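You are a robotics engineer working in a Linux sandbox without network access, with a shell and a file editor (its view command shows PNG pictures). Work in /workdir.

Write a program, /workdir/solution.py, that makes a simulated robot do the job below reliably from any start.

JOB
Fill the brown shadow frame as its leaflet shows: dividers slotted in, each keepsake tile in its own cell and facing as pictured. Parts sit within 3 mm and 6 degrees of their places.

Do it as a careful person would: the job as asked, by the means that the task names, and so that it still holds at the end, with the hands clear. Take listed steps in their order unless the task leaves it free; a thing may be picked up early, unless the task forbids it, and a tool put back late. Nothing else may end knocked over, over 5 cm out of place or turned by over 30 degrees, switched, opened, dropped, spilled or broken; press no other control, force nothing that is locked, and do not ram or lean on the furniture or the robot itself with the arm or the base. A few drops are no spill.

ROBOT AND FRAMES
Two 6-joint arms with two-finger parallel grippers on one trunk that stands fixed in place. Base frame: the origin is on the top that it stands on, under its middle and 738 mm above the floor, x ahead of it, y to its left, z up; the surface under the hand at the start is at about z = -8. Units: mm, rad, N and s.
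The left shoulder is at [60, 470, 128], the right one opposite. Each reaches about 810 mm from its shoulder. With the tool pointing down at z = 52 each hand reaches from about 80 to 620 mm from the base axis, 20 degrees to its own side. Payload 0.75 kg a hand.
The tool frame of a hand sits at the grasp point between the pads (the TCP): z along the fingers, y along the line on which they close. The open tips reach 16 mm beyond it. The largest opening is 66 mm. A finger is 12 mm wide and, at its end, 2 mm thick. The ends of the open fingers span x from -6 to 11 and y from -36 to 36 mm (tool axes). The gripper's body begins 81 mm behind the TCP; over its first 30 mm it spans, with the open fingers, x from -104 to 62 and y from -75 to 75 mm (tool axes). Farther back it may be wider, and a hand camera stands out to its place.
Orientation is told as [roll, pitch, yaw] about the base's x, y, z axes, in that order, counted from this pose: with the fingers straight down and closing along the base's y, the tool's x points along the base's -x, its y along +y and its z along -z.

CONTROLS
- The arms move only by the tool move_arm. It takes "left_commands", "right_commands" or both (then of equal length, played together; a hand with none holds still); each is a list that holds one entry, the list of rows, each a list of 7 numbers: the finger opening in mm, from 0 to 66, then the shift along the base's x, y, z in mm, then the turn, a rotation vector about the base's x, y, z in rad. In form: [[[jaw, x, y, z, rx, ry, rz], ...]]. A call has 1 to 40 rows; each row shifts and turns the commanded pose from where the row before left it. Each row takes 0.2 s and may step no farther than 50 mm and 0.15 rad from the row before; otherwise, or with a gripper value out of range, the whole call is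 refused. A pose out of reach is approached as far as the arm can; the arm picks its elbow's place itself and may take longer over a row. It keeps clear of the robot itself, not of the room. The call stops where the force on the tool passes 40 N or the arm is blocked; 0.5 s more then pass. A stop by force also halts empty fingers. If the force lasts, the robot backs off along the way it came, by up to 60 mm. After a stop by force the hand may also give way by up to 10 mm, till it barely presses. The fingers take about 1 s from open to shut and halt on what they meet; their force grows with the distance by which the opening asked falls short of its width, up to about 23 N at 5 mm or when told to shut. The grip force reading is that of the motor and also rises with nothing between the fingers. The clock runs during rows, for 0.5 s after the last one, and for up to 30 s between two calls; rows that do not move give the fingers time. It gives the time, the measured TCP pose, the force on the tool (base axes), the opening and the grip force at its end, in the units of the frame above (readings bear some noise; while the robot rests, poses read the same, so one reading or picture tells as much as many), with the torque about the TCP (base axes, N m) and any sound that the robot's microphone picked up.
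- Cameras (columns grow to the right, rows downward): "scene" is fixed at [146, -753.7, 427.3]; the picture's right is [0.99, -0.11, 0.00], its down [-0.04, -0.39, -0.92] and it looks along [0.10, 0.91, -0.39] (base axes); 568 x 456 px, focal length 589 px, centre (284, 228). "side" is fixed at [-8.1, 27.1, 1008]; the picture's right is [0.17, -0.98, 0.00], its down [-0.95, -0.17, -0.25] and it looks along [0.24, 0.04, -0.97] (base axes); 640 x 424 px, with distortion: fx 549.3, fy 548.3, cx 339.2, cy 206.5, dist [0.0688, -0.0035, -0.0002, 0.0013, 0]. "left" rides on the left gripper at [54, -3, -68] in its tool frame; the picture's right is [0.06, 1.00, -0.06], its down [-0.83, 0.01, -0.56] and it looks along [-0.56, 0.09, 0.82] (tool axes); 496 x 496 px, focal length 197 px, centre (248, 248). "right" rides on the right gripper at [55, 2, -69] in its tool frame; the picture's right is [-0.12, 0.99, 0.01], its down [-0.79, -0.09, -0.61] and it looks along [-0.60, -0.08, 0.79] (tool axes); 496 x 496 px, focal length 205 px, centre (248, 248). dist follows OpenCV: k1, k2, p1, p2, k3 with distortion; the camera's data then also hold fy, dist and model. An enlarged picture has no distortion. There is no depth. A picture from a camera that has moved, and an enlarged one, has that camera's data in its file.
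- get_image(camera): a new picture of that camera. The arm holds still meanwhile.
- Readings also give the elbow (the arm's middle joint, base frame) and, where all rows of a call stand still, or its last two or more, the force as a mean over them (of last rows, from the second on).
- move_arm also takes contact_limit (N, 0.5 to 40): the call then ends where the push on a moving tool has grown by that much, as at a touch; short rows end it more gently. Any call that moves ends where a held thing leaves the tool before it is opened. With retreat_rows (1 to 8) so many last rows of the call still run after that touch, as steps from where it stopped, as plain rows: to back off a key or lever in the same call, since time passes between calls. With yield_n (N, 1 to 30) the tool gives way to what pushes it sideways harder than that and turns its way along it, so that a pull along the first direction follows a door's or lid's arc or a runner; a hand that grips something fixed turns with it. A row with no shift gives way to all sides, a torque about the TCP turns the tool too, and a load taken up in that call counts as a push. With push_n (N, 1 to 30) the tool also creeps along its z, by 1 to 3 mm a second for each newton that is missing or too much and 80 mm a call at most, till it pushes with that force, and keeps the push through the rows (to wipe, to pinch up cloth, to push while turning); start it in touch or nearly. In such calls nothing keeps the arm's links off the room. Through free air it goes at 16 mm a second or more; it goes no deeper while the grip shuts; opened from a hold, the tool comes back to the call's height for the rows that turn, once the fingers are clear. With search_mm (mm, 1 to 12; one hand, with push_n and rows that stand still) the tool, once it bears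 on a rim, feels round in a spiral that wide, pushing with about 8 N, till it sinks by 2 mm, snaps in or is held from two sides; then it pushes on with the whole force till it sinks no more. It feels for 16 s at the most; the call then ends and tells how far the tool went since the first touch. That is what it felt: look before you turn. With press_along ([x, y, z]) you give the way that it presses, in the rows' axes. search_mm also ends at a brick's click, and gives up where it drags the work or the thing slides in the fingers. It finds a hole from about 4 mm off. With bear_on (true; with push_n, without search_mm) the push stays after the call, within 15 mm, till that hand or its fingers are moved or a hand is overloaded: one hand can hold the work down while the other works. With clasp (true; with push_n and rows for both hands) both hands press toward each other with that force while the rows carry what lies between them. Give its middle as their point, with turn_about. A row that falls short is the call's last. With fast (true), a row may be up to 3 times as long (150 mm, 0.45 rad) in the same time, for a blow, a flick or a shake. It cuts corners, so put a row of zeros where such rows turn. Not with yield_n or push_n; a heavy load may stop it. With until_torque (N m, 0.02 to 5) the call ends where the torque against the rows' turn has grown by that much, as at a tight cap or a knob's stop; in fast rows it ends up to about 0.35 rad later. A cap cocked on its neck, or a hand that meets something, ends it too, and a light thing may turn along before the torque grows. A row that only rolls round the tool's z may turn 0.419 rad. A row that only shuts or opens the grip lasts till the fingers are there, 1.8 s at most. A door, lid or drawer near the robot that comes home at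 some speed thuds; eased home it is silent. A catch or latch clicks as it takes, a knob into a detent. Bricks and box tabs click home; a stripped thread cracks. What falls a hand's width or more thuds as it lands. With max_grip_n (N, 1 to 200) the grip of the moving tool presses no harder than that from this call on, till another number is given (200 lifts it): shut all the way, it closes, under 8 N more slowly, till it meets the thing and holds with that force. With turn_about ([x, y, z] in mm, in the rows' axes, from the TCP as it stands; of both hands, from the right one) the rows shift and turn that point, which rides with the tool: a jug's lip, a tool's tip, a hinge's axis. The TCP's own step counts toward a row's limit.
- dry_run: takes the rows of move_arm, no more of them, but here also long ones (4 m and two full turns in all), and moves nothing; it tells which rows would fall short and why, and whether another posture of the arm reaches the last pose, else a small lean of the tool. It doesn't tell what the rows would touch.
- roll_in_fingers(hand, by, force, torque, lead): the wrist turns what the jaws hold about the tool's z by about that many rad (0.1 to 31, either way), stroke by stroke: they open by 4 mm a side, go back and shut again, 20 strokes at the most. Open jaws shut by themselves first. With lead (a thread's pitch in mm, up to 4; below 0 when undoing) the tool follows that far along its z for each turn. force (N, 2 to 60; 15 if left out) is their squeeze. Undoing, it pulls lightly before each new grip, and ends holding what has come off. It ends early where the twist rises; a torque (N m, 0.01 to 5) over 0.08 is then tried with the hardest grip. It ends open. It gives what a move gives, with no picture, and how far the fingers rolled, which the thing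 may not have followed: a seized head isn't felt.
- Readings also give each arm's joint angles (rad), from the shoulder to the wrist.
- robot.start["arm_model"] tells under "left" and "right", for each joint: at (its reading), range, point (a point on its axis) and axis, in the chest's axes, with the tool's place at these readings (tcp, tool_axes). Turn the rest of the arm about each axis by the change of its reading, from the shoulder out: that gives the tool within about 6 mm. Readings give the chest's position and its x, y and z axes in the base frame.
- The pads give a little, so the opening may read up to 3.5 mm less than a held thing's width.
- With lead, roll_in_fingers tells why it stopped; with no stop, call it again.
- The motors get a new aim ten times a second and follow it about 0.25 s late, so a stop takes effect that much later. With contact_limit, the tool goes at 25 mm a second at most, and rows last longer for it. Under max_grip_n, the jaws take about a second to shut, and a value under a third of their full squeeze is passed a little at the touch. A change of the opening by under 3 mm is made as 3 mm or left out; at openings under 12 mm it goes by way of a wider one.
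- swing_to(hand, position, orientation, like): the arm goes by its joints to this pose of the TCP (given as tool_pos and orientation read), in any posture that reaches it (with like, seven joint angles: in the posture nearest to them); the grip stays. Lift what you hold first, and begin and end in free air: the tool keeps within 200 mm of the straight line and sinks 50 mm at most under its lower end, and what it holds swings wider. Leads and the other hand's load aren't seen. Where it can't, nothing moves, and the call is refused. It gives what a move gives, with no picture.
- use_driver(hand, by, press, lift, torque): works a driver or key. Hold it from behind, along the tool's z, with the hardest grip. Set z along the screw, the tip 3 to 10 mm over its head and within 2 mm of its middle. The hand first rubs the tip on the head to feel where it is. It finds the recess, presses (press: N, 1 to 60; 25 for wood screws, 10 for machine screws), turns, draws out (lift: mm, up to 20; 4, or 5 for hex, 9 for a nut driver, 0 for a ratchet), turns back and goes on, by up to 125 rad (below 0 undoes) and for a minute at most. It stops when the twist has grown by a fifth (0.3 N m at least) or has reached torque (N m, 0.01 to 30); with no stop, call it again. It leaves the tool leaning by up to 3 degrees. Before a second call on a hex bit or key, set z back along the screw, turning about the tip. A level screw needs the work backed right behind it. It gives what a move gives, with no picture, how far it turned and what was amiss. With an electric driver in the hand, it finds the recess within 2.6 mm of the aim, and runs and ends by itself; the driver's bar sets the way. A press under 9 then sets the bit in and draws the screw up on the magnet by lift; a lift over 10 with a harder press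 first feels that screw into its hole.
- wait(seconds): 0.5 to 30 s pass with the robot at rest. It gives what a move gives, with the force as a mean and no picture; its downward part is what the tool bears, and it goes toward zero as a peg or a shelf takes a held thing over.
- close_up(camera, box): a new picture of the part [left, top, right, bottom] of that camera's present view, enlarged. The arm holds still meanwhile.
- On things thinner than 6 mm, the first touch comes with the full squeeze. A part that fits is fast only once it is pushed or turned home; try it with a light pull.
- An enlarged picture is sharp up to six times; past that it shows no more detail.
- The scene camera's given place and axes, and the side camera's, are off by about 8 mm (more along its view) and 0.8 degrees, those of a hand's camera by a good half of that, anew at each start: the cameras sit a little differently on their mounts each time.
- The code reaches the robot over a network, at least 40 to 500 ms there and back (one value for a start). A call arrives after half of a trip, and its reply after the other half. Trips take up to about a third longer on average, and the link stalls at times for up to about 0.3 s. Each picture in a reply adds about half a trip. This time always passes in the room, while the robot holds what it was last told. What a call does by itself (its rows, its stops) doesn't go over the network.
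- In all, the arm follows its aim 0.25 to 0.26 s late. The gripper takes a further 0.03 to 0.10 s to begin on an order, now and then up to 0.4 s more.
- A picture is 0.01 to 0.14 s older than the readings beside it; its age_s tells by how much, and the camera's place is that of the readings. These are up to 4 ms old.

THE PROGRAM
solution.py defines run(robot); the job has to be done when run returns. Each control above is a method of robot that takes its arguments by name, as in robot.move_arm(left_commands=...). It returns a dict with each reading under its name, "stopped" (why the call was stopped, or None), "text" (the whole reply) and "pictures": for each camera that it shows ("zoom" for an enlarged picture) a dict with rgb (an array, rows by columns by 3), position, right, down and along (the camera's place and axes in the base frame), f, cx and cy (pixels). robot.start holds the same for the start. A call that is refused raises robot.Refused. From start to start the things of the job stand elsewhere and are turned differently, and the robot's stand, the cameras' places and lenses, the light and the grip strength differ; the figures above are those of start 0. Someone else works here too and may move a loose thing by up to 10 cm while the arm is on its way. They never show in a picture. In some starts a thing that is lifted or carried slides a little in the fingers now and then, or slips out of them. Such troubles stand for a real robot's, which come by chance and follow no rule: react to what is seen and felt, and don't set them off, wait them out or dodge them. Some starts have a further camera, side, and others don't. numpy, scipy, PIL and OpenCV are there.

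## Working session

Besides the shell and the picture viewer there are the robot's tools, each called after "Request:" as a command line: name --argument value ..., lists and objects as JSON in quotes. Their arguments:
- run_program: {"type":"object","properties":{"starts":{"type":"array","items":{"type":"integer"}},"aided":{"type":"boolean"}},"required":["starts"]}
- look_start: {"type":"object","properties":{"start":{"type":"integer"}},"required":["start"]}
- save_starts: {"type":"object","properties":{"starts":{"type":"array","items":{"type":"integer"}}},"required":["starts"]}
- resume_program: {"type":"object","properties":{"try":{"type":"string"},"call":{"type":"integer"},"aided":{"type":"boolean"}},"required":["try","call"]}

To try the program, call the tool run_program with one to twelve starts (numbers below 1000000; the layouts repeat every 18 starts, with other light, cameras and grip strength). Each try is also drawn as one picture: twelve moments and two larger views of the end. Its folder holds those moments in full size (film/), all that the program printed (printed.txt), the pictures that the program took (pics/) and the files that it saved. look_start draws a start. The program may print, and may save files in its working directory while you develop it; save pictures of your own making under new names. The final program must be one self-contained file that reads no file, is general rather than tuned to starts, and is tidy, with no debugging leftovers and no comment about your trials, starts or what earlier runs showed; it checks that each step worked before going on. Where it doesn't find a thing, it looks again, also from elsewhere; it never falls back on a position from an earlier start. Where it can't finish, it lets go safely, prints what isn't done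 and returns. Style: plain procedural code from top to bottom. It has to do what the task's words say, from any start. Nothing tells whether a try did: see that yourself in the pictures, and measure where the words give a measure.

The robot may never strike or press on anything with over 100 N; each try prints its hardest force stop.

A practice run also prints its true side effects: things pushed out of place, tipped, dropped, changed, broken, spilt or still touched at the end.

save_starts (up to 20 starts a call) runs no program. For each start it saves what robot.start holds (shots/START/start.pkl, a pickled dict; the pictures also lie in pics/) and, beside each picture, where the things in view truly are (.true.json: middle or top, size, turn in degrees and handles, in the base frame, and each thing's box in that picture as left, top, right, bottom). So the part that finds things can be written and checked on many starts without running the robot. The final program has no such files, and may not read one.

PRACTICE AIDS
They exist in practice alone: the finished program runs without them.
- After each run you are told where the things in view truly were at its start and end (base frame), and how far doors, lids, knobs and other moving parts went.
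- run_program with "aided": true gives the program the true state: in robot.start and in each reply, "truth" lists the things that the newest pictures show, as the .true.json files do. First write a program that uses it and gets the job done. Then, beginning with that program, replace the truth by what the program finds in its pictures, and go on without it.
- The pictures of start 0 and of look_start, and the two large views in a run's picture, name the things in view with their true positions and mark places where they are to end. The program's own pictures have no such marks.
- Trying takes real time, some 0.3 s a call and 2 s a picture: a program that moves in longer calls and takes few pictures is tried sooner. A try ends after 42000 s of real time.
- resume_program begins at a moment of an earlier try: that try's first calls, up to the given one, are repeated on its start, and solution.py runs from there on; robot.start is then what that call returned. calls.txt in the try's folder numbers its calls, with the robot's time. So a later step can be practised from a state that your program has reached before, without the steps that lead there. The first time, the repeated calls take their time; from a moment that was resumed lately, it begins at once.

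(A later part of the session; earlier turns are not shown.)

```bash
cd /workdir && cat runs/044_start59/log.txt | cut -c1-220 | sed -n 1,150p
```

```text
frame 0.8364426493644714 0.9633663366336633
cal left 10 0.96 997 [ 0.31 -2.19  1.79 -0.01  0.01 -0.  ]
cal left 11 0.95 996 [ 0.66 -0.52  0.    0.   -0.01 -0.  ]
cal left 12 0.93 1010 [ 2.15 -0.44  2.78  0.    0.01  0.  ]
cal left 13 0.96 1015 [ 0.85 -0.57  0.55  0.01  0.   -0.  ]
cal left 14 0.92 1002 [-0.59  0.92 -0.48  0.    0.    0.  ]
cal left 15 0.99 1010 [ 0.08 -0.02  0.24  0.   -0.   -0.  ]
cal left 16 0.95 955 [ 0.72 -0.52  0.92  0.   -0.   -0.  ]
cal left 17 0.98 1018 [-0.19  0.36  0.07 -0.   -0.01  0.  ]
fingers 18 0.8188405797101449 [-0.57  0.1  -1.57] [ 0.08 -0.04  0.58]
cal right 19 0.93 1003 [  3.2  -17.34 -20.82  -0.04  -0.03   0.02]
cal right 20 0.98 1003 [ 1.81 -0.15  0.2  -0.01  0.01 -0.  ]
cal right 21 0.85 994 [-1.04  0.1   0.49  0.01 -0.    0.  ]
cal right 22 0.89 992 [ 0.06 -0.2   0.47  0.   -0.    0.  ]
cal right 23 0.88 1008 [-0.34  0.37  0.42 -0.   -0.   -0.  ]
cal right 24 1.0 834 [ 0.17  0.44 -0.28 -0.   -0.   -0.  ]
cal right 25 1.0 936 [ 0.36  0.26 -0.16 -0.    0.    0.  ]
cal right 26 0.95 987 [-0.12  0.22 -0.34  0.    0.   -0.  ]
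fingers 27 0.7428571428571429 [-0.08  0.37 -3.05] [-0.12 -0.03 -0.07]
calibrated [1.79 2.25 1.8  1.63 1.18 1.36 1.63 2.22 1.32 1.46 1.38 0.84 0.72 1.01 0.96 1.05] [170.03 113.43  -2.58] 75.42337831005595 179.89537670418514 [array([ 0.19, -0.23,  0.16, -0.99,  0.21, -1.72]), array([-0.49, -
way round -514.5250220904489 -104.57662168994406
leaflet [0.59, 0.29, 0.6, 0.18]
plan [0.14 0.1  0.17 0.16 0.22] heart0/0 spool2/0 truck4/0 photo6/0 star8/0
relocate stand 29 0.8322063684463501 0.9176201372997712 [-6.59 -1.6  -0.36  0.11  0.17 -1.81]
  divider long False 46 0.89 604 [311.4  328.78  15.03]
  divider long False 44 0.81 503 [266.05 342.21  16.09]
  divider short False 40 0.93 387 [390.2  327.02  14.21]
  divider short False 40 0.89 434 [350.78 328.59  14.64]
== pick long left 0.2 [ -3.7    0.    24.41   0.     0.   180.  ]
hover 32 0.93 206 [2.55 0.3  1.06 0.02 0.07 0.15]
shut 2.1 2.9 [-1.03 -0.9  -1.37  0.   -0.01  0.  ]
  stand stays? 0.87 0.81
    frame 34 0.96 509 [-1.63  0.12 -0.66  0.32  0.05  0.1 ]
    frame 35 0.98 354 [-0.25 -0.17  0.15 -0.04  0.05  0.01]
    frame 36 0.93 618 [ 1.48  0.26  1.02 -0.54  0.22 -0.15]
    hold 35 [0.36 0.39] 513 [-0.16 -0.04 -0.21 -0.05 -0.46 -0.13]
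  sight [-0.16 -0.33 26.75 -0.31 -0.17 -0.66] held [ 0.96 -0.04 -1.58 -0.05 -0.79 -0.13]
  peck (0, 0) 3 [-0.07  0.07 24.67 -0.25  0.17  0.  ]
    frame 37 0.99 298 [ 0.2  -0.24 -0.12 -0.13  0.06  0.04]
    frame 38 0.94 702 [ 1.52  0.13  0.91 -0.21  0.15 -0.13]
    hold 37 [0.38 0.41] 491 [ 0.1  -0.02  0.44 -0.05 -0.15  0.06]
  sight [ 0.05  0.36 15.43 -0.39  0.27 -0.02] held [ 0.96 -0.04 -1.58 -0.05 -0.79 -0.13]
  sink 0 [ 0.06  0.29  8.57 -0.46  0.24 -0.02] [-0.3 -0.7  0.7]
  sink 0 [ 0.15  0.59  1.68 -0.45  0.25 -0.04] [ 0.1 -1.3  1.1]
  sink 0 [ 0.35  0.78 -0.63 -0.45  0.36 -0.05] [ 1.2 -1.1  3.5]
    frame 39 0.97 823 [ 1.3  -1.08 -0.01 -0.3  -0.2  -0.2 ]
    frame 40 0.95 996 [ 1.18  0.15  0.66 -0.04  0.23  0.05]
seated? long 39 [0.9  0.9  0.9  0.91] [-0.02  0.46 -0.51 -0.07  0.07  0.02]
== pick stroke left 0.1 [-56.15  -9.3    1.  ] 5
hover 41 0.88 225 [ 2.67  2.98  0.18 -0.16 -0.2  -0.05]
  stroke 7 [-0.8  0.   3.7] 38 38.0 [-1.05 -0.75 -0.48  0.22 -0.24  0.3 ] 
  stroke 14 [ 0.9 -0.7  9.9] 38 38.0 [-1.08 -0.58 -0.12  0.21 -0.21  0.41] 
  stroke 18 [-1.2  1.2 16.2] 38 37.7 [-1.33 -0.72 -0.02  0.21 -0.21  0.41] 
  stroke 19 [-1.1  0.6 17.9] 38 37.5 [-1.33 -0.72 -0.02  0.21 -0.21  0.41] 
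  stroke 20 [-2.7  0.3 19.3] 33 32.9 [-1.56 -1.2   0.43 -0.2  -0.34  0.32] 
  stroke 20 [-1.3 -2.6 16.2] 29 30.6 [-2.23 -3.93  0.6  -0.19 -0.83  0.6 ] 
  stroke 22 [-2.9 -3.  20.5] 24 26.7 [-1.95 -2.56  0.06 -0.37 -0.87  0.52] 
  stroke 22 [-2.9 -1.9 24.8] 20 22.8 [-2.23 -2.64 -0.04 -0.3  -0.86  0.82] 
  stroke end [-2.2 -1.6 23.2] 19.6 
  eased [-0.6  1.  -0.8] [-1.08 -1.36 -0.7   0.47 -0.01 -0.1 ] 
  up 
relocate stand 42 0.8629246950149536 0.9031531531531531 [-0.42  3.09  0.2  -0.08 -0.16 -1.09]
  divider long False 45 0.88 580 [261.59 361.5   15.19]
  divider short False 40 0.92 315 [346.45 328.07  13.44]
== pick long left 0.3 [ -3.7    0.    24.41   0.     0.   180.  ]
hover 45 0.93 213 [ 2.9   0.17  1.33 -0.03 -0.03  0.13]
shut 2.1 2.9 [-1.13  0.54 -1.17  0.    0.   -0.  ]
  stand stays? 0.9 0.77
    frame 47 1.0 472 [-0.51  0.59 -0.16 -0.03  0.14  0.14]
    frame 48 1.0 351 [-0.31 -0.    0.52  0.12  0.03  0.03]
    frame 49 0.84 740 [ 1.19 -0.    0.37 -0.03  0.01 -0.07]
    hold 48 [0.41 0.47] 438 [-1.37 -0.45  0.28 -1.13  0.26 -0.17]
  sight [-1.37 -0.41 26.22 -1.1   0.53 -0.5 ] held [-0.26 -0.45 -0.89 -1.13  0.3  -0.17]
  peck (0, 0) 1 [-0.34  0.3  24.32 -0.08  0.01  0.05]
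    frame 50 1.0 302 [ 0.17 -0.1  -0.16  0.03 -0.01 -0.01]
    frame 51 0.82 715 [ 0.95  0.01  0.47 -0.04 -0.02 -0.03]
    hold 50 [0.49 0.5 ] 423 [-0.01  0.04 -0.03  0.14 -0.13 -0.07]
  sight [-0.61  0.03 15.7  -0.02 -0.04  0.11] held [-0.26 -0.45 -0.89 -1.13  0.3  -0.17]
  sink 0 [ 0.08  0.4   7.69 -0.14  0.01  0.13] [ 0.7 -0.5  1.2]
  sink 0 [-0.73 -0.05 -0.11 -0.14  0.13  0.23] [ 0.6 -0.7  2.3]
    frame 52 0.94 990 [ 1.21 -1.09 -0.38 -0.39 -0.13 -0.06]
    frame 53 0.94 981 [0.86 0.19 1.27 0.24 0.21 0.05]
seated? long 52 [0.96 0.95 0.93 0.94] [-0.43  0.3  -0.34  0.22  0.04  0.02]
== pick short left 0.2 [ -3.7    0.    24.41   0.     0.   180.  ]
hover 54 0.89 187 [ 0.75  1.45  2.62  0.01  0.02 -0.5 ]
shut 2.1 2.9 [-0.98 -0.7  -1.09  0.   -0.    0.  ]
  stand stays? 0.93 0.92
    frame 56 0.92 688 [-0.94  0.54  0.17  0.65  0.02  0.19]
    frame 57 0.89 454 [ 0.   -0.11  0.18 -0.01  0.    0.01]
    frame 58 0.98 629 [ 1.28  0.84  0.44 -0.24  0.   -0.18]
    hold 57 [0.66 0.7 ] 343 [ 0.39 -0.02  0.33  0.09  0.34 -0.2 ]
  sight [ 2.06  0.43 27.84 -0.05  0.12 -0.3 ] held [ 1.42 -0.02 -0.75  0.09  0.16 -0.2 ]
  peck (0, 0) 3 [ 0.47 -0.11 24.48  0.11  0.15 -0.03]
    frame 59 0.88 358 [ 0.52  0.24  0.13  0.15  0.33 -0.12]
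    frame 60 0.98 651 [ 1.36  0.81  0.19 -0.39 -0.45 -0.1 ]
    hold 59 [0.73 0.73] 371 [-0.14 -0.01  0.29 -0.02 -0.01 -0.1 ]
  sight [ 0.36  0.3  19.15  0.58  0.1   0.09] held [ 1.42 -0.02 -0.75  0.09  0.16 -0.2 ]
  peck (0, 0) 8 [-1.21  0.29 23.99  0.15  0.28  0.09]
    frame 61 0.9 365 [-1.59 -0.64 -0.25 -0.12 -0.3   0.18]
    frame 62 0.99 644 [ 1.68  0.58  0.38 -0.27 -0.16 -0.17]
    hold 61 [0.66 0.73] 378 [-0.14  0.03  0.36  0.09  0.43 -0.01]
  sight [-1.91  1.98 20.39 -0.19  0.38  0.04] held [ 1.42 -0.02 -0.75  0.09  0.16 -0.2 ]
  peck (0, 0) 5 [ 0.07  0.11 24.5  -0.13 -0.06  0.19]
    frame 63 0.88 335 [ 0.07 -0.3   0.34 -0.02  0.14  0.11]
    frame 64 0.98 658 [ 1.36  0.73  0.05 -0.25 -0.29 -0.16]
    hold 63 [0.71 0.77] 361 [-0.24 -0.01  0.38  0.06  0.46 -0.08]
  sight [ 0.44 -0.52 15.18  0.14 -0.09  0.15] held [ 1.42 -0.02 -0.75  0.09  0.16 -0.2 ]
  sink 0 [-0.19 -0.08  7.31  0.02 -0.01  0.27] [ 0.2 -0.7  1.3]
  sink 0 [-0.26 -0.62 -0.18  0.14 -0.02  0.2 ] [0.3 0.3 2.1]
    frame 65 0.87 961 [ 1.14 -0.49 -0.32  0.14 -0.33  0.03]
    frame 66 0.94 959 [ 0.46  0.37  0.93 -0.59  0.34 -0.11]
seated? short 65 [0.85 0.85 0.85 0.85] [-0.4  -0.19  0.4  -0.23  0.08  0.14]
== pick short left 0.2 [ -3.7    0.    24.41   0.     0.   180.  ]
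hover 67 0.76 176 [-1.24  7.43  3.    0.97 -0.08 -1.63]
shut 2.1 2.9 [-0.03  0.41 -0.19  0.   -0.   -0.  ]
  stand stays? 0.95 0.94
    frame 69 0.89 649 [-0.79  0.29 -0.33 -0.16  0.43 -0.03]
    frame 70 0.86 463 [-0.14 -0.2   0.33  0.11  0.03  0.06]
    frame 71 0.98 673 [ 0.74  1.43  0.44 -0.25 -0.25 -0.24]
    hold 70 [0.3  0.76] 384 [ 0.89  0.06 -1.2   0.33  0.32 -0.17]
  sight [ 1.49 -0.62 26.    0.17  0.21  0.13] held [ 0.92  0.06 -1.38  0.33  0.3  -0.17]
  peck (0, 0) 7 [ 0.17  0.31 24.91 -0.09 -0.15  0.11]
    frame 72 0.82 381 [-0.06  0.17  0.06  0.02 -0.16  0.05]
    frame 73 0.97 677 [ 1.06  1.11  0.38 -0.27 -0.09 -0.29]
    hold 72 [0.68 0.77] 375 [ 0.04  0.03  0.32  0.05 -0.28 -0.15]
  sight [ 0.56  0.57 19.9   0.03 -0.34 -0.08] held [ 0.97  0.08 -1.06  0.37  0.02 -0.33]
  peck (0, 0) 0 [-0.5  -0.2  24.16  0.02 -0.04  0.02]
    frame 74 0.83 376 [-1.75 -0.95 -0.02 -0.04 -0.2   0.22]
    frame 75 0.98 664 [ 1.28  1.08  0.4  -0.25  0.12 -0.34]
    hold 74 [0.47 0.74] 383 [-0.    0.    0.56 -0.12  0.14  0.58]
  sight [-1.14  3.18 20.97  0.05  0.34  0.48] held [ 0.96  0.08 -0.5   0.25  0.16  0.26]
  peck (0, 0) 0 [-0.19 -0.43 23.84 -0.13 -0.03 -0.02]
    frame 76 0.84 352 [ 0.   -0.19  0.17  0.04  0.2  -0.21]
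    frame 77 0.97 695 [ 1.14  0.92  0.27 -0.28 -0.08 -0.29]
    hold 76 [0.38 0.74] 362 [-0.26 -0.02 -0.28  0.07  1.34 -0.31]
  sight [-0.3  -0.04 15.44  0.26  1.17 -0.14] held [ 0.7   0.06 -0.78  0.32  1.5  -0.05]
  sink 0 [ 3.47 -1.27  7.21 -0.39  0.02 -0.11] [-0.4  0.6  1. ]
  sink 0 [ 2.41  1.49 -0.38 -0.15 -0.04 -0.01] [-0.6  0.   4.4]
    frame 78 0.92 891 [ 2.04 -3.29 -0.22 -0.32 -0.18 -0.26]
    frame 79 0.94 959 [ 1.09  0.37  1.05 -0.24  0.25  0.02]
seated? short 78 [0.8  0.94 0.94 0.8 ] [-0.5  -3.3   1.38 -8.67 -0.18  0.01]
== pick short left 0.2 [ -3.7    0.    24.41   0.     0.   180.  ]
hover 80 0.96 179 [-0.3  -0.3   0.29  0.23 -0.98  0.13]
shut 2.5 2.9 [ 0.5  -0.72 -0.7   0.    0.   -0.  ]
    frame 81 0.23 622 [-1.33 -7.94  1.02 -0.63  0.28 -2.01]
set down True [280.52  28.28   3.16]
relocate stand 85 0.9205420613288879 0.9594594594594594 [ 0.31  4.49 -0.06  0.05  0.05 -0.73]
  divider short False 22 0.53 479 [284.75   8.49  17.54]
== pick short left 0.3 [ 3.7   0.   24.41  0.    0.    0.  ]
hover 92 0.47 99 [23.95 -2.1   0.09  0.   -0.01 -0.11]
```

```bash
cd /workdir && cat src/40_vision.py
```

```text
# ---------------------------------------------------------------- pictures and model fitting
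# A view is a picture with its camera's pose; a thing is a shape with a pose and a scale.


def make_view(picture, camera):
    rgb = np.asarray(picture["rgb"], np.float32)
    return dict(f=picture["f"], centre=np.array([picture["cx"], picture["cy"]]) - 0.5, pose=camera,
                image=cv2.GaussianBlur(rgb, (0, 0), 0.8), clear=np.ones(rgb.shape[:2], np.uint8))


def pixels(view, points):
    local = apply(inv(view["pose"]), points)
    return view["centre"] + view["f"] * local[..., :2] / np.maximum(local[..., 2:], 1.0)


def rays(view, uv):
    local = np.concatenate([(uv - view["centre"]) / view["f"], np.ones_like(uv[..., :1])], -1)
    return unit(local @ view["pose"][:3, :3].T)


def sample(image, uv, border=cv2.BORDER_REPLICATE):
    return cv2.remap(image, np.clip(uv, -9, 9999).astype(np.float32), None, cv2.INTER_LINEAR, borderMode=border)


def is_clear(view, uv):
    """Which of these pixels lie in the picture and are not hidden by the fingers."""
    padded = np.pad(view["clear"][3:-3, 3:-3], 3)
    u, v = (np.clip(uv[..., k], 0, padded.shape[1 - k] - 1).round().astype(int) for k in (0, 1))
    return padded[v, u] > 0


def tones(rgb):
    """Brightness and two opponent colours on a log scale: differences don't change with exposure or colour cast."""
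    r, g, b = np.moveaxis(np.log(np.asarray(rgb, np.float32) + 25), -1, 0)
    return np.stack([(r + g + b) / 6, (r - b) * 0.707, (2 * g - r - b) * 0.408], -1)


def plane_picture(view, plane, xs, ys):
    """What the view shows on a grid in a plane (rows follow ys), and where that is visible."""
    x, y = np.meshgrid(xs, ys)
    uv = pixels(view, apply(plane, np.stack([x, y, 0 * x], -1)))
    return sample(view["image"], uv), is_clear(view, uv)


def placement(thing):
    return thing["pose"] @ np.diag([thing["scale"]] * 3 + [1])


def corners(thing):
    points = [apply(p["frame"], np.c_[p["from"], np.full(len(p["from"]), z)]) for p in thing["shape"] for z in p["z"]]
    return apply(placement(thing), np.vstack(points))


def middle_of(thing):
    return apply(placement(thing), (0, 0, DIVIDER_HEIGHT / 2))


def is_flat(thing):
    return bool(lean_of(thing["pose"]) > 0.9)


def cast(things, eye, directions):
    """Distance and expected colour along rays from the eye; where no thing is met, the table's colour."""
    depth = np.full(len(directions), np.inf)
    colour = np.tile(np.array(TABLE, float), (len(directions), 1))
    for thing, part in ((thing, part) for thing in things for part in thing["shape"]):
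        local = inv(placement(thing) @ part["frame"])
        origin, ways = apply(local, eye), directions @ local[:3, :3].T + 1e-12
        low = (np.r_[part["from"].min(0), part["z"][0]] - origin) / ways
        high = (np.r_[part["from"].max(0), part["z"][1]] - origin) / ways
        near = np.flatnonzero(np.minimum(low, high).max(1) <= np.maximum(low, high).min(1))
        if not len(near):
            continue
        way, side, start = ways[near], part["to"] - part["from"], part["from"] - origin[:2]
        cross = way[:, :1] * side[:, 1] - way[:, 1:2] * side[:, 0] + 1e-15
        far = (start[:, 0] * side[:, 1] - start[:, 1] * side[:, 0]) / cross
        along = (start[:, 0] * way[:, 1:2] - start[:, 1] * way[:, :1]) / cross
        crossed, z = (along >= 0) & (along < 1), origin[2] + far * way[:, 2:]
        to_side = np.where(crossed & (far > 0) & (z >= part["z"][0]) & (z <= part["z"][1]), far, np.inf)
        to_cap = np.minimum(low[near, 2], high[near, 2])
        on_cap = ((crossed & (far > to_cap[:, None])).sum(1) % 2 == 1) & (to_cap > 0)
        met = side[to_side.argmin(1)]
        normal = np.where(on_cap[:, None], (0, 0, 1), unit(np.c_[met[:, 1], -met[:, 0], np.zeros(len(met))]))
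        upward = -np.sign((normal * way).sum(1)) * (normal @ unit(local[:3, 2]))
        shade = np.where(on_cap[:, None], part["cap"], part["side"]) * (0.55 + 0.45 * np.clip(upward, 0, 1))[:, None]
        distance = np.where(on_cap, to_cap, to_side.min(1))
        first = distance < depth[near]
        depth[near[first]], colour[near[first]] = distance[first], shade[first]
    return depth, colour


def visible_edges(view, thing, others):
    """Points on the thing's edges that the view shows, their normals in the picture and the tone step expected there."""
    edges = np.vstack([part["edges"] for part in thing["shape"]])
    points, ways = apply(placement(thing), edges[:, :3]), edges[:, 3:] @ thing["pose"][:3, :3].T
    eye, uv = view["pose"][:3, 3], pixels(view, points)
    along, distance = pixels(view, points + 0.1 * ways) - uv, norm(points - eye, axis=1)
    kept = np.flatnonzero(is_clear(view, uv) & (norm(along, axis=1) * distance > 0.025 * view["f"]))
    normals = unit(along[kept])[:, ::-1] * (-1, 1)
    beside = np.vstack([uv[kept] + normals * k for k in (-1.2, -0.02, 0.02, 1.2)])
    depth, colour = cast([thing] + list(others), eye, rays(view, beside))
    depth, tone = depth.reshape(4, len(kept)), tones(colour).reshape(4, len(kept), 3)
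    steps = np.diff(tone, axis=0)
    sizes = norm(steps, axis=2)
    good = (depth[1:3].max(0) > distance[kept] - 0.3) & (sizes[1] > 0.05) & (sizes[0] + sizes[2] < 0.05)
    view["kept"] = kept[good]  # DEV
    return points[kept[good]], normals[good], steps[1][good]


def edge_candidates(view, uv, normals, expected, reach):
    """Edges in the picture along each normal: their offsets, and how well each agrees with the expected step."""
    offsets = np.arange(-reach - 2, reach + 3)
    line, across = uv[:, None] + normals[:, None] * offsets[:, None], normals[:, None, ::-1] * (-1, 1)
    rgb = sum(sample(view["image"], line + across * k) for k in (-1.5, 0, 1.5)) / 3
    tone = tones(rgb)
    step = (tone[:, 2:] - tone[:, :-2])[:, 1:-1]
    size = norm(step, axis=2)
    agreement = np.clip((unit(step) * unit(expected)[:, None]).sum(2), 0, 1) ** 2 * size ** 2 / (size ** 2 + 0.05 ** 2)
    slope = norm(rgb[:, 2:] - rgb[:, :-2], axis=2)
    a, b, c = slope[:, :-2], slope[:, 1:-1], slope[:, 2:]
    peak = (b > a) & (b >= c)
    return offsets[2:-2] + peak * 0.5 * (a - c) / np.minimum(a - 2 * b + c, -1e-6), agreement * peak


def edge_terms(view, thing, others, spread):
    """Edge points, how their pixels move per mm, and the candidates found for them."""
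    points, normals, expected = visible_edges(view, thing, others)
    if len(points) < 4:
        return None
    uv = pixels(view, points)
    rates = np.stack([((pixels(view, points + 0.01 * e) - uv) * normals).sum(1) / 0.01 for e in np.eye(3)], 1)
    return (points, rates) + edge_candidates(view, uv, normals, expected, int(3 * spread) + 2)


def fit(views, thing, others, doubt, spread=8.0, axes=None):
    """Move a thing till its edges lie on those in the views.

    doubt says how far it may be off: three shifts and three turns, about the given axes or else its own.
    The result's "score" is the share of its visible edges that were found.
    """
    thing = dict(thing, score=0.0, count=0)
    axes = np.eye(4) if axes is None else inv(thing["pose"]) @ axes
    prior, total = np.diag(1 / np.square(doubt)), np.zeros(6)
    for spread in np.geomspace(spread, 0.8, int(2.5 * np.log(spread)) + 2):
        terms = [term for term in (edge_terms(view, thing, others, spread) for view in views) if term]
        if not terms:
            return dict(thing, score=0.0, count=0)
        points, rates, offsets, agreement = (np.vstack(column) for column in zip(*terms))
        turn, pivot = (thing["pose"] @ axes)[:3, :3], (thing["pose"] @ axes)[:3, 3]
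        jacobian, step = np.c_[rates @ turn, np.cross(points - pivot, rates) @ turn], np.zeros(6)
        for _ in range(8):
            pull = agreement * np.exp(-0.5 * ((offsets - (jacobian @ step)[:, None]) / spread) ** 2)
            found = pull.sum(1)
            aim, weight = (pull * offsets).sum(1) / (found + 1e-9), found / (found + 0.15) / (2 * spread) ** 2
            information = jacobian.T @ (jacobian * weight[:, None]) + prior
            step = np.linalg.solve(information, jacobian.T @ (weight * aim) - prior @ total)
        total += step
        thing.update(pose=nudged(thing["pose"], np.r_[turn @ step[:3], turn @ step[3:]], pivot),
                     score=float(np.mean(found > 0.12)), count=len(found), spread=np.sqrt(np.diag(inv(information))))
    return thing


def match(views, thing, others, motions, width):
    """How well the thing's edges meet steps about width mm wide in the views, after each of several motions."""
    total, count = np.zeros(len(motions)), 0
    for view in views:
        points, normals, expected = visible_edges(view, thing, others)
        points, normals, expected = (a[::len(a) // 250 + 1] for a in (points, normals, expected))
        if len(points) < 4:
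            continue
        size = max(1.2, width * view["f"] / norm(points.mean(0) - view["pose"][:3, 3]))
        tone = tones(cv2.GaussianBlur(view["image"], (0, 0), size / 2))
        uv = pixels(view, points @ np.swapaxes(motions[:, :3, :3], 1, 2) + motions[:, None, :3, 3])
        step = sample(tone, uv + size * normals) - sample(tone, uv - size * normals)
        likeness = (step * unit(expected)).sum(2) / (norm(step, axis=2) + 0.3 * norm(expected, axis=1))
        total += (likeness * np.abs(likeness) * is_clear(view, uv)).sum(1)
        count += len(points)
    return total / max(count, 1)


def search(views, thing, others, reach, turn, width, axes):
    """The thing, shifted and turned in the x-y plane of the axes to where it matches the views best."""
    radius = norm(corners(thing) - axes[:3, 3], axis=1).max()
    xs, ys = (np.linspace(-far, far, 2 * int(far / width) + 1) for far in np.broadcast_to(reach, 2))
    turns = np.linspace(-turn, turn, 2 * int(np.ceil(0.6 * turn * radius / width)) + 1)
    slides = axes @ np.array([shift(x, y, 0) for x, y in grid(xs, ys)])
    motions = np.vstack([slides @ spin(0, 0, angle) @ inv(axes) for angle in turns])
    return dict(thing, pose=motions[match(views, thing, others, motions, width).argmax()] @ thing["pose"])


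def locate(views, thing, others, doubt, reach, turn, axes=None):
    """Fit a thing from where it is expected and from the best place nearby; the better fit counts."""
    axes = shift(*thing["pose"][:3, 3]) if axes is None else axes
    width = max(0.7, np.min(reach) / 9)
    spread = np.clip(1.5 * width * views[0]["f"] / norm(thing["pose"][:3, 3] - views[0]["pose"][:3, 3]), 3, 14)
    fits = [fit(views, search(views, thing, others, reach, turn, width, axes), others, doubt, spread, axes)]
    if fits[0]["score"] < 0.93:
        fits.append(fit(views, thing, others, doubt, max(spread, 6), axes))
        fits.append(fit(views, search(views, fits[0], others, 6, 0.02, 1.0, axes), others, doubt, 5, axes))
    return max(fits, key=lambda found: found["score"])


def hide_hands(view, arm):
    """Mark what the hand's own fingers and the other arm cover as not clear."""
    def fingers(hand):
        return [apply(tool_pose(hand), np.vstack([finger_points(hand["opening"], side, back) for back in (0, 65)]))
                for side in (-1, 1)]

    ring = np.c_[arc(0, 0, 1.1), np.zeros(20)] @ view["pose"][:3, :3].T
    other = fingers(arm["other"]) + [ball[:3] + ball[3] * ring for ball in balls(arm["other"], arm["other"]["q"])]
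    roots = [apply(tool_pose(arm), grid((-25, 19), side * (arm["opening"] / 2 + np.array([8, 150])), (-50, -29))) for side in (-1, 1)]
    for block in fingers(arm) + roots + [block for block in other if apply(inv(view["pose"]), block)[:, 2].min() > 10]:
        hull = cv2.convexHull(pixels(view, block).clip(-9000, 9000).astype(np.int32))
        cv2.fillConvexPoly(view["clear"], hull, 0)
        cv2.polylines(view["clear"], [hull], True, 0, int(view["f"] / 60) + 6)


def look(arm, points=None, margin=12):
    """A picture from the arm's camera, enlarged round the given points."""
    lens = arm["lens"]
    size = np.array(lens["rgb"].shape[1::-1])
    middle, half = size / 2, size / 2
    if points is not None:
        whole = dict(f=lens["f"], centre=np.array([lens["cx"], lens["cy"]]), pose=tool_pose(arm) @ arm["mount"])
        uv = np.clip(pixels(whole, points), 0, size)
        half = size * np.clip(((np.ptp(uv, axis=0) / 2 + margin) / size).max(), 1 / 12, 0.5)
        middle = np.clip((uv.min(0) + uv.max(0)) / 2, half, size - half)
    box = np.r_[middle - half, middle + half].round().astype(int).tolist()
    picture = arm["robot"].close_up(camera=arm["name"], box=box)["pictures"]["zoom"]
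    arm["q"] = inverse(arm, camera_pose(picture) @ inv(arm["told_mount"]), arm["q"])
    view = dict(make_view(picture, tool_pose(arm) @ arm["mount"]), q=arm["q"], arm=arm["name"])
    hide_hands(view, arm)
    keep_view(view, picture)  # DEV
    return view


def facing(arm, eye, target, yaw):
    """The tool pose that puts the camera at eye and has the target in the clear part of its picture."""
    turn = rot((0, 0, yaw)) @ DOWN
    now, wanted = turn @ unit(np.array([-0.13, 0, 1])), unit(np.subtract(target, eye))
    turn = rot(unit(np.cross(now, wanted)) * np.arccos(np.clip(now @ wanted, -1, 1))) @ turn
    return pose(turn, eye - turn @ arm["mount"][:3, 3])
```

```bash
cd /workdir && cat runs/044_start59/log.txt | cut -c1-220 | sed -n 150,190p; cat dev/b1.py; python3 dev/b1.py runs/044_start59 3 0.5 74 76 78 79 80 81
```

```text
hover 92 0.47 99 [23.95 -2.1   0.09  0.   -0.01 -0.11]
shut 1.8 2.9 [-0.04  0.08  0.55  0.   -0.    0.  ]
    frame 93 0.05 617 [-11.41   1.87  -0.26  -0.1   -0.11   2.58]
relocate frame 94 0.30322057008743286 0.3245341614906832 [ 41.88 107.69   1.33  -0.65  -0.02  12.28]
relocate frame 95 0.44357699155807495 0.2963951935914553 [ 41.46 111.69  -0.06  -0.47   0.    12.63]
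STOP stopped in row 9 (left hand): the force on the tool passed its limit at 44 N (the readings are from after the stop); the commanded pose is now the measured one []
set down True [285.05  23.07  26.45]
relocate stand 97 0.9205319285392761 0.953125 [ 0.27 -0.11 -0.08 -0.04  0.03 -0.05]
  divider long False 31 0.49 724 [310.28  47.44  12.37]
  divider short False 25 0.56 475 [269.11  56.51  18.45]
== pick short left 0.7 [ -3.7    0.    24.41   0.     0.   180.  ]
hover 110 0.44 245 [30.24  3.97 -0.51 -6.91 -0.21  0.25]
relocate stand 111 0.9202395677566528 0.9662921348314607 [-0.18 -0.05  0.07  0.07  0.03  0.09]
  divider long False 26 0.41 671 [305.52  51.07  31.86]
  divider short False 25 0.56 421 [274.91  58.01  12.41]
== pick short left 1.3 [ 3.7   0.   24.41  0.    0.    0.  ]
hover 124 0.46 270 [22.45  6.56 -0.11 -7.31 -1.08  0.06]
STOP stopped in row 10 (left hand): the force on the tool passed its limit at 45 N (the readings are from after the stop); the commanded pose is now the measured one []
shut 2.1 2.9 [ 0.4  -0.63 -0.74 -0.    0.   -0.  ]
    frame 125 0.02 666 [ 4.31  5.59  0.19  0.02 -0.01 -0.23]
set down True [279.74  27.56   6.83]
relocate stand 129 0.9211562871932983 0.9701834862385321 [-0.1   0.21 -0.19 -0.02 -0.03 -0.09]
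  divider long True 22 0.2 544 [249.74 -11.73  -0.77]
  divider short False 31 0.51 582 [243.95   3.04  14.89]
== pick short left 1.4 [ 3.7   0.   24.41  0.    0.    0.  ]
hover 142 0.71 288 [28.74  7.86  3.92 -2.02 -0.06 -0.17]
shut 1.8 2.9 [ 1.5   2.63 -6.37 -0.01  0.01 -0.01]
    frame 143 0.02 684 [ 5.98  5.11 -0.04 -0.02  0.   -2.77]
set down True [279.22  30.    -2.41]
relocate stand 147 0.9173747897148132 0.9592760180995475 [ 0.26  0.04 -0.22  0.06 -0.    0.08]
  divider short False 25 0.42 648 [298.66  13.58  20.13]
  divider short False 30 0.41 647 [298.97  13.81  18.07]
  divider short False 22 0.45 646 [296.12 -44.72  29.88]
  divider short False 27 0.42 648 [298.53  13.62  19.27]
  divider short False 26 0.42 649 [299.07  13.59  19.17]
  divider short False 26 0.42 648 [298.82  13.94  18.74]
    frame 270 0.03 971 [-3.36 -8.72  1.07 -0.   -0.01  6.19]
relocate frame 273 0.30998730659484863 0.42857142857142855 [ 45.34 136.14   0.08   0.34   0.02  14.37]
seated? long [] [0. 0. 0. 0.] [-0. -0.  0. -0. -0.  0.]
seated? long [] [0. 0. 0. 0.] [-0.  0.  0. -0.  0.  0.]
seated? short [] [0. 0. 0. 0.] [ 0.  0.  0. -0. -0.  0.]
exec(open('/workdir/dev/load.py').read())
run=sys.argv[1]
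ims=[]
for n in sys.argv[4:]:
    v=load_view(run,int(n));ims.append(draw(v,[],float(sys.argv[3]),str(n)))
mont(ims,int(sys.argv[2]),'v/m.png')
```

```bash
cd /workdir && cat src/30_shapes.py src/75_handling.py
```

```text
# ---------------------------------------------------------------- shapes
# A shape is a list of prisms. Sizes are those of a kit whose frame is 184 mm long; the kit's scale is measured.

TABLE, WALNUT, LINING, BIRCH, OAK = (135, 152, 162), (135, 92, 62), (205, 188, 150), (225, 212, 185), (170, 130, 80)
FINGER, PAPER = (22, 28, 32), (230, 230, 220)


def rectangle(x0, x1, y0, y1):
    return np.array([[x0, y0], [x1, y0], [x1, y1], [x0, y1]], float)


def arc(x, y, radius, first=0.0, last=2 * np.pi, count=20):
    angles = np.linspace(first, last, count, endpoint=False)
    return np.c_[x + radius * np.cos(angles), y + radius * np.sin(angles)]


def prism(loops, low, high, cap, side=None, frame=np.eye(4), pitch=1.5):
    """Outlines drawn out along z. "edges" holds points on its edges, each with the edge's direction."""
    start, end, before = (np.vstack([np.roll(loop, k, 0) for loop in loops]) for k in (0, -1, 1))
    sharp = (unit(end - start) * unit(start - before)).sum(1) < 0.7
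    lines = [(np.r_[a, z], np.r_[b, z]) for a, b in zip(start, end) for z in (low, high) if z == high or high - low > 1]
    lines += [(np.r_[a, low], np.r_[a, high]) for a in start[sharp] if high - low > 1]
    edges = []
    for a, b in lines:
        count = max(2, int(norm(b - a) / pitch + 0.37))
        edges += [np.r_[a + (b - a) * (k + 0.5) / count, unit(b - a)] for k in range(count)]
    return {"from": start, "to": end, "z": (low, high), "cap": cap, "side": side or cap, "frame": frame,
            "edges": np.c_[apply(frame, np.array(edges)[:, :3]), np.array(edges)[:, 3:] @ frame[:3, :3].T]}


FILM = 1e-5
ON_EDGE = spin(np.pi / 2, 0, 0)
HALF_TURN = spin(0, 0, np.pi)
RIM, FLOOR, GROOVE_X, GROOVE_Y, DOT_PITCH = 26.6, 5.1, 28.5, 22.5, (9.5, 15.4)
HALF_LENGTH, DIVIDER_HEIGHT, STAND_HEIGHT = {"long": 86.4, "short": 68.4}, 21.9, 8.0
SLOT_X, SLOT_PITCH, BASE_HEIGHT = 55.0, 40.0, 12.0
BASE_COLOURS = {"spool": (55, 135, 120), "heart": (70, 120, 50), "truck": (185, 145, 30), "star": (42, 68, 118),
                "photo": (200, 130, 125)}
TILE_HEIGHTS = {"spool": 41.0, "heart": 34.0, "truck": 35.5, "star": 34.0, "photo": 34.0}


def frame_shape():
    x, y, steps = 84.2, 66.2, ((-2.2, 0), (-2.2, 2.8), (2.2, 2.8), (2.2, 0))
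    half = [(-x, -y)] + [(g + a, -y - b) for g in (-GROOVE_X, GROOVE_X) for a, b in steps]
    half += [(x, -y)] + [(x + b, g + a) for g in (-GROOVE_Y, GROOVE_Y) for a, b in steps]
    inside = np.vstack([half, np.negative(half)])
    return [prism([rectangle(-91.85, 91.85, -73.87, 73.87), inside], 0, RIM, WALNUT, pitch=2.0),
            prism([inside], FLOOR, FLOOR + FILM, LINING, pitch=2.0)]


def divider_shape(kind):
    """A long divider is notched from above, a short one from below."""
    end, notch, top = HALF_LENGTH[kind], GROOVE_X if kind == "long" else GROOVE_Y, DIVIDER_HEIGHT
    steps = ((2.1, top), (2.1, top / 2), (-2.1, top / 2), (-2.1, top))
    outline = np.array([(-end, top), (-end, 0), (end, 0), (end, top)] + [(g + a, z) for g in (notch, -notch) for a, z in steps])
    return [prism([outline if kind == "long" else outline * (1, -1) + (0, top)], -1.5, 1.5, BIRCH, frame=ON_EDGE)]


def stand_shape():
    blocks = [rectangle(x - 8, x + 8, y + aside - 3.3, y + aside + 3.3)
              for x, y, aside in grid((-SLOT_X, SLOT_X), SLOT_PITCH * np.arange(-1.5, 2), (-5.5, 5.5))]
    return [prism([rectangle(-70, 70, -80, 80)], 0, STAND_HEIGHT, OAK), prism(blocks, STAND_HEIGHT, 16, OAK, pitch=5.0)]


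def tile_shape(kind):
    low, top = BASE_HEIGHT, TILE_HEIGHTS[kind]
    shape = [prism([rectangle(-26.2, 26.2, -20.2, 20.2)], 0, low, BASE_COLOURS[kind])]
    if kind == "spool":
        shape += [prism([arc(0, 0, 11)], z, z + 3.2, (200, 160, 120)) for z in (low, top - 3.2)]
        shape += [prism([arc(0, 0, 9.9)], low + 3.2, top - 3.2, (140, 45, 50))]
    elif kind == "heart":
        lobe = arc(7.5, 5.8, 7.85, -0.8, 3.0, 11)
        shape += [prism([np.vstack([(0, -12.4), lobe, (0, 7.3), lobe[::-1] * (-1, 1)])], low, top, (185, 60, 60))]
    elif kind == "star":
        points = arc(0, 0, 1, 0.5 * np.pi, 2.5 * np.pi, 10) * np.array([16.4, 9.75] * 5)[:, None]
        shape += [prism([points - (0, 1.45)], low, top, (205, 165, 60))]
    elif kind == "photo":
        shape += [prism([rectangle(-16.85, 16.85, -12.85, 12.85)], low, top, (215, 215, 210), (190, 145, 105)),
                  prism([rectangle(-15.7, 15.7, -11.7, 11.7)], top, top + FILM, (80, 80, 80))]
    else:
        shape += [prism([rectangle(-21.8, 21.8, -8.65, 8.65)], 17, 26.6, (50, 65, 100)),
                  prism([rectangle(-9.7, 6.8, -8.65, 8.65)], 26.6, top, (50, 65, 100)),
                  prism([rectangle(8.9, 20.4, -7.2, 7.2)], 26.6, 26.6 + FILM, (40, 40, 42)),
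                  prism([arc(x, low + 5.9, 5.9, count=10) for x in (-13.6, 13.6)], -9.6, 9.6, (30, 30, 30), frame=ON_EDGE)]
    return shape


SHEET, SHEET_HALF = spin(np.pi / 3, 0, 0) @ shift(0, 146, 0), np.array([202.0, 146.0])
PLAN, PLAN_SCALE = SHEET @ shift(146, -85, 0), 0.475


def plan_shape():
    """The leaflet's picture of the filled frame from above, in the frame's own size."""
    return [prism([rectangle(-91.85, 91.85, -73.87, 73.87)], -FILM, 0, (85, 50, 38)),
            prism([rectangle(-83.5, 83.5, -65.5, 65.5)], 0, FILM, (135, 130, 110))]


def leaflet_shape(top):
    """The leaning sheet, up to a height on it, with its last row of drawings as patches; the last one is the plan."""
    (x, y), drawing = SHEET_HALF, np.array([(-42, -15), (22, -36), (44, 12), (-22, 36)])
    return [prism([rectangle(-x, x, -y, top)], -FILM, 0, PAPER, frame=SHEET, pitch=6.0),
            prism([drawing - (292, 0), drawing - (195, 0)], 0, FILM, (165, 150, 130), frame=PLAN, pitch=9.0),
            prism([drawing - (97, 0), rectangle(-43.5, 43.5, -35, 35)], 0, FILM, (115, 100, 80), frame=PLAN, pitch=3.0)]


PAD_X, TIP_Z = 3.7, 16.0


def finger_points(opening, side, back):
    """A finger's inner front, outer front and inner rear corner, so far back from its tip, in the tool's frame."""
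    inner, front = opening / 2 - 0.1 + 0.1 * back, PAD_X + 5 + 0.195 * back
    return np.array([(front, side * inner, TIP_Z - back), (front, side * (inner + 1.7 + 0.34 * back), TIP_Z - back),
                     (PAD_X - 5 - 0.365 * back, side * inner, TIP_Z - back)])


def fingers_shape(opening):
    shape = []
    for side, other in itertools.product((-1, 1), (1, 2)):
        tip, root = finger_points(opening, side, 0), finger_points(opening, side, 30)
        u, v = unit(tip[other] - tip[0]), unit(root[0] - tip[0])
        face = pose(np.c_[u, v, np.cross(u, v)], tip[0])
        outline = apply(inv(face), [tip[0], tip[other], root[other], root[0]])[:, :2]
        shape.append(prism([outline], 0, FILM, FINGER, frame=face, pitch=1.0))
    return shape


SHAPES = {"frame": frame_shape(), "stand": stand_shape(), "plan": plan_shape(), "leaflet": leaflet_shape(SHEET_HALF[1]),
          "leaflet foot": leaflet_shape(-35), **{kind: divider_shape(kind) for kind in HALF_LENGTH},
          **{kind: tile_shape(kind) for kind in BASE_COLOURS}}


def make_thing(kind, where, scale):
    return dict(kind=kind, shape=SHAPES[kind], pose=where, scale=scale)


def backdrop(where, colour):
    """A wide plain surface."""
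    return dict(shape=[prism([rectangle(-400, 400, -400, 400)], -0.2, -0.1, colour, pitch=400)], pose=where, scale=1.0)
# ---------------------------------------------------------------- picking up and setting down

TILE_GRIP, EDGE_GRIP, FULL_GRIP = 9, 14, 200
PRESS = 20
TIPS = np.array([(PAD_X, -15, TIP_Z), (PAD_X, 15, TIP_Z)])
PADS = shift(PAD_X, 0, 10) @ ON_EDGE


def holds(move):
    return abs(move["arm"]["opening"] - move["shut"]) < (1.2 if move["shut"] < 6 else 5)


def has_snapped(move):
    """Whether a divider that was pinched by its edges has turned upright between the pads."""
    return move["edgewise"] and 0.8 < move["arm"]["opening"] < 4.5


def held_part(move):
    """The part, at the pose that it now has in the fingers."""
    move["part"]["pose"] = tool_pose(move["arm"]) @ move["held"]
    return move["part"]


def approach(world, move):
    """Look at the part once more from just above it, then lower the open fingers round it. Tells whether that worked."""
    arm, part, grip = move["arm"], move["part"], move["grip"]
    divider, flat, offered = part["kind"] in HALF_LENGTH, is_flat(part), "meeting" in move
    part["sure"], arm["jaw"] = False, 50.0
    world["tried"].append(part["pose"] @ grip)
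    if not travel(world, arm, part["pose"] @ grip @ shift(0, 0, -HOVER - 12 * flat)):
        return False
    move["view"] = look(arm, None if divider else corners(part))
    axes = part["pose"] @ shift(0, 0, DIVIDER_HEIGHT / 2) @ ON_EDGE if flat else part["pose"]
    doubt = (3, 3, 3, 0.06, 0.03, 0.04) if abs(axes[2, 2]) < 0.998 else (3, 3, 1.5, 0.008, 0.008, 0.04)
    found = locate([move["view"]], part, others_of(world, part), doubt, (30, 7) if divider and not offered else 7, 0.04, axes)
    log("hover", move["view"]["n"], round(found["score"], 2), found["count"], d6(found["pose"], part["pose"]))  # DEV
    if found["score"] > 0.45 and found["count"] > 30:
        part["pose"] = found["pose"]
    elif not offered:
        return False
    goal, arm["jaw"] = part["pose"] @ grip, move["opening"]
    upward = np.array([0, 0, 1]) if flat else part["pose"][:3, 2]
    settle(arm, shift(*upward * (GRIP_DEPTH + 6)) @ goal, TIPS, (1.0, 1.5), 7)
    return lower(arm, goal)


def grasp(world, move):
    """Close the fingers on a part. Tells whether they hold it."""
    if not approach(world, move):
        return False
    arm, part, grip = move["arm"], move["part"], move["grip"]
    divider, flat, goal = part["kind"] in HALF_LENGTH, is_flat(part), part["pose"] @ grip
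    if flat:
        log("  pressing", arm["force"], difference(tool_pose(arm), goal)[:3])  # DEV
        relax(arm)
        log("  pressing", arm["force"], difference(tool_pose(arm), goal)[:3])  # DEV
    elif norm(apply(tool_pose(arm), TIPS) - apply(goal, TIPS), axis=1).max() > 2:
        settle(arm, goal, TIPS, (1.2, 1.2), 3)
    miss = difference(inv(goal) @ tool_pose(arm) @ PADS, PADS)
    set_jaw(arm, 0, max_grip_n=EDGE_GRIP if flat else FULL_GRIP if divider else TILE_GRIP)
    set_jaw(arm, 0)
    move["held"] = inv(grip @ nudged(np.eye(4), miss * (1, 0, 1, 0, 1, 0), PADS[:3, 3]))
    move.update(shut=max(arm["opening"], move["width"] - 5.5), edgewise=flat, posture=inv(underside(part)) if flat else np.eye(4))
    log("shut", arm["opening"], round(move["width"], 1), miss)  # DEV
    world["holding"][arm["name"]] = move
    if max(0.8, move["width"] - 5.5) < arm["opening"] < move["width"] + 3 or has_snapped(move):
        return True
    let_go(world, move)
    return False


def let_go(world, move):
    """Open the fingers a little and draw the hand back."""
    arm = move["arm"]
    set_jaw(arm, max(arm["jaw"], move["width"] + 10), max_grip_n=FULL_GRIP)
    world["holding"].pop(arm["name"], None)
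    return glide(arm, tool_pose(arm) @ shift(0, 0, -HOVER), 10)


def measure_hold(world, move, views, margin):
    """Measure the part in the fingers. Its old pose stays unless a new one fits better by the margin."""
    part, tool = held_part(move), tool_pose(move["arm"])
    others = others_of(world, part)
    doubt = (3, 3, 0.5, 0.008, 0.008, 0.08) if move["width"] < 6 else (3, 2, 1.5, 0.2 if move["edgewise"] else 0.02, 0.06, 0.06)
    kept = fit(views, part, others, np.full(6, 1e-5), 1.0)
    found = locate(views, part, others, doubt, 7, 0.2, tool @ PADS)
    log("    hold", views[0]["n"], np.array([kept["score"], found["score"]]), found["count"], d6(found["pose"], part["pose"]))  # DEV
    if found["score"] > max(kept["score"] + margin, 0.3):
        move["held"] = inv(tool) @ found["pose"]
    return held_part(move)


def lift(world, move):
    """Grip a part and lift it. Tells whether it came along."""
    arm = move["arm"]
    log("== pick", move["part"]["kind"], arm["name"], round(move["cost"], 1), d6(move["grip"] @ pose(DOWN, 0)))  # DEV
    return grasp(world, move) and glide(arm, raised(arm, tool_pose(arm), tool_pose(arm)[2, 3] + HOVER), 10) and holds(move)


def pick(world, move):
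    """Lift a part and see that it came alone and how it hangs. A divider that brings the stand along is put back."""
    arm, part, stand = move["arm"], move["part"], world["stand"]
    if not (park(world, arm["other"]) and lift(world, move)):
        return False
    stood = dict(part)
    held_part(move)
    if part["kind"] in BASE_COLOURS:
        measure_hold(world, move, [look(arm, corners(part))], 0)
    elif lies_over(middle_of(stood), stand, 0) and not move["edgewise"]:
        others = [thing for thing in others_of(world, stand) if thing is not part]
        before, after = (locate([view], stand, others + [divider], ON_TABLE, 12, 0.08)["score"]
                         for view, divider in ((move["view"], stood), (look(arm), part)))
        log("  stand stays?", round(before, 2), round(after, 2))  # DEV
        if after < 0.6 * before:
            world["stuck"].append(stood)
            lower(arm, stood["pose"] @ inv(move["held"]))
            held_part(move)
            let_go(world, move)
            return False
    return True


def set_down(world, move, places):
    """Put the held part in the first of these places that suits the arm, and let go of it."""
    arm = move["arm"]
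    for goal in (place @ inv(move["held"]) for place in places):
        if not holds(move):
            break
        if pose_cost(world, arm, move["part"], goal, move["width"]) < 30 and travel(world, arm, shift(0, 0, 25) @ goal):
            settle(arm, shift(0, 0, 10) @ goal, TIPS, (2, 1.5), 4)
            lower(arm, shift(0, 0, -2) @ goal)
            break
    held_part(move)
    log("set down", holds(move), move["part"]["pose"][:3, 3])  # DEV
    let_go(world, move)


def relay(world, options, seats):
    """Move a part to a place from which an arm can bring it to its seat."""
    part = min(options, key=lambda option: option["cost"])["part"]
    without = dict(world, loose=[thing for thing in world["loose"] if thing is not part])
    for place in free_places(world, part)[:90:3]:
        move = best_move(world, [option for option in options if option["part"] is part], [place])
        onward = move and move["cost"] < 12 and best_move(without, grip_options(without, dict(part, pose=place)), seats)
        if onward and onward["cost"] < 4:
            if pick(world, move):
                set_down(world, move, [place] + free_places(world, part))
            return True
    return False


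def hand_over(world, giving, taking):
    """Pass a divider from hand to hand. Tells whether the second hand has it."""
    giver, taker, part = giving["arm"], taking["arm"], giving["part"]
    if not (park(world, taker) and travel(world, giver, taking["meeting"] @ giving["grip"]) and holds(giving)):
        return False
    measure_hold(world, giving, [look(giver, corners(held_part(giving)))], 0)
    view = visit(world, corners(part), (-90, 110 * taker["side"], 230), arms=[taker], alone=False)
    if view:
        axes = part["pose"] @ shift(0, 0, DIVIDER_HEIGHT / 2)
        seen = locate([view], part, others_of(world, part), (4, 4, 4, 0.05, 0.05, 0.03), 12, 0.05, axes)
        log("  offered", view["n"], round(seen["score"], 2), seen["count"], d6(seen["pose"], part["pose"]))  # DEV
        part["pose"] = seen["pose"] if seen["score"] > 0.4 else part["pose"]
    if not (holds(giving) and grasp(dict(world, gap=-10), taking)):
        glide(taker, tool_pose(taker) @ shift(0, 0, -HOVER))
        return False
    let_go(world, giving)
    glide(giver, tool_pose(giver) @ shift(0, 0, -50))
    return park(world, giver) and holds(taking)


def loosen(world, move):
    """Push a jammed divider along its length with one finger, while the other one holds the stand still."""
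    arm, part, force = move["arm"], move["part"], 0
    log("== pick stroke", arm["name"], round(move["cost"], 1), move["anchor"], len(move["steps"]))  # DEV
    if not (park(world, arm["other"]) and approach(world, move)):
        return
    anchor, world["stuck"] = apply(part["pose"], move["anchor"]), []
    for grip, arm["jaw"] in 3 * move["steps"][:1] + move["steps"]:
        force += 0.4 * (PRESS - arm["force"][2])
        if not bear_down(arm, part["pose"] @ grip, anchor, force):
            break
        log("  stroke", round(force), arm["force"], round(arm["jaw"]), arm["opening"], d6(tool_pose(arm), part["pose"] @ grip), TR(arm))  # DEV
    else:
        if arm["opening"] > arm["jaw"] + 0.5:
            set_jaw(arm, arm["jaw"] - 3)
    log("  stroke end", arm["force"], arm["opening"], TR(arm))  # DEV
    relax(arm)
    log("  eased", arm["force"], d6(tool_pose(arm), part["pose"] @ grip), TR(arm))  # DEV
    arm["jaw"] += 4
    glide(arm, shift(0, 0, HOVER) @ tool_pose(arm), 6)
    log("  up", TR(arm))  # DEV
```

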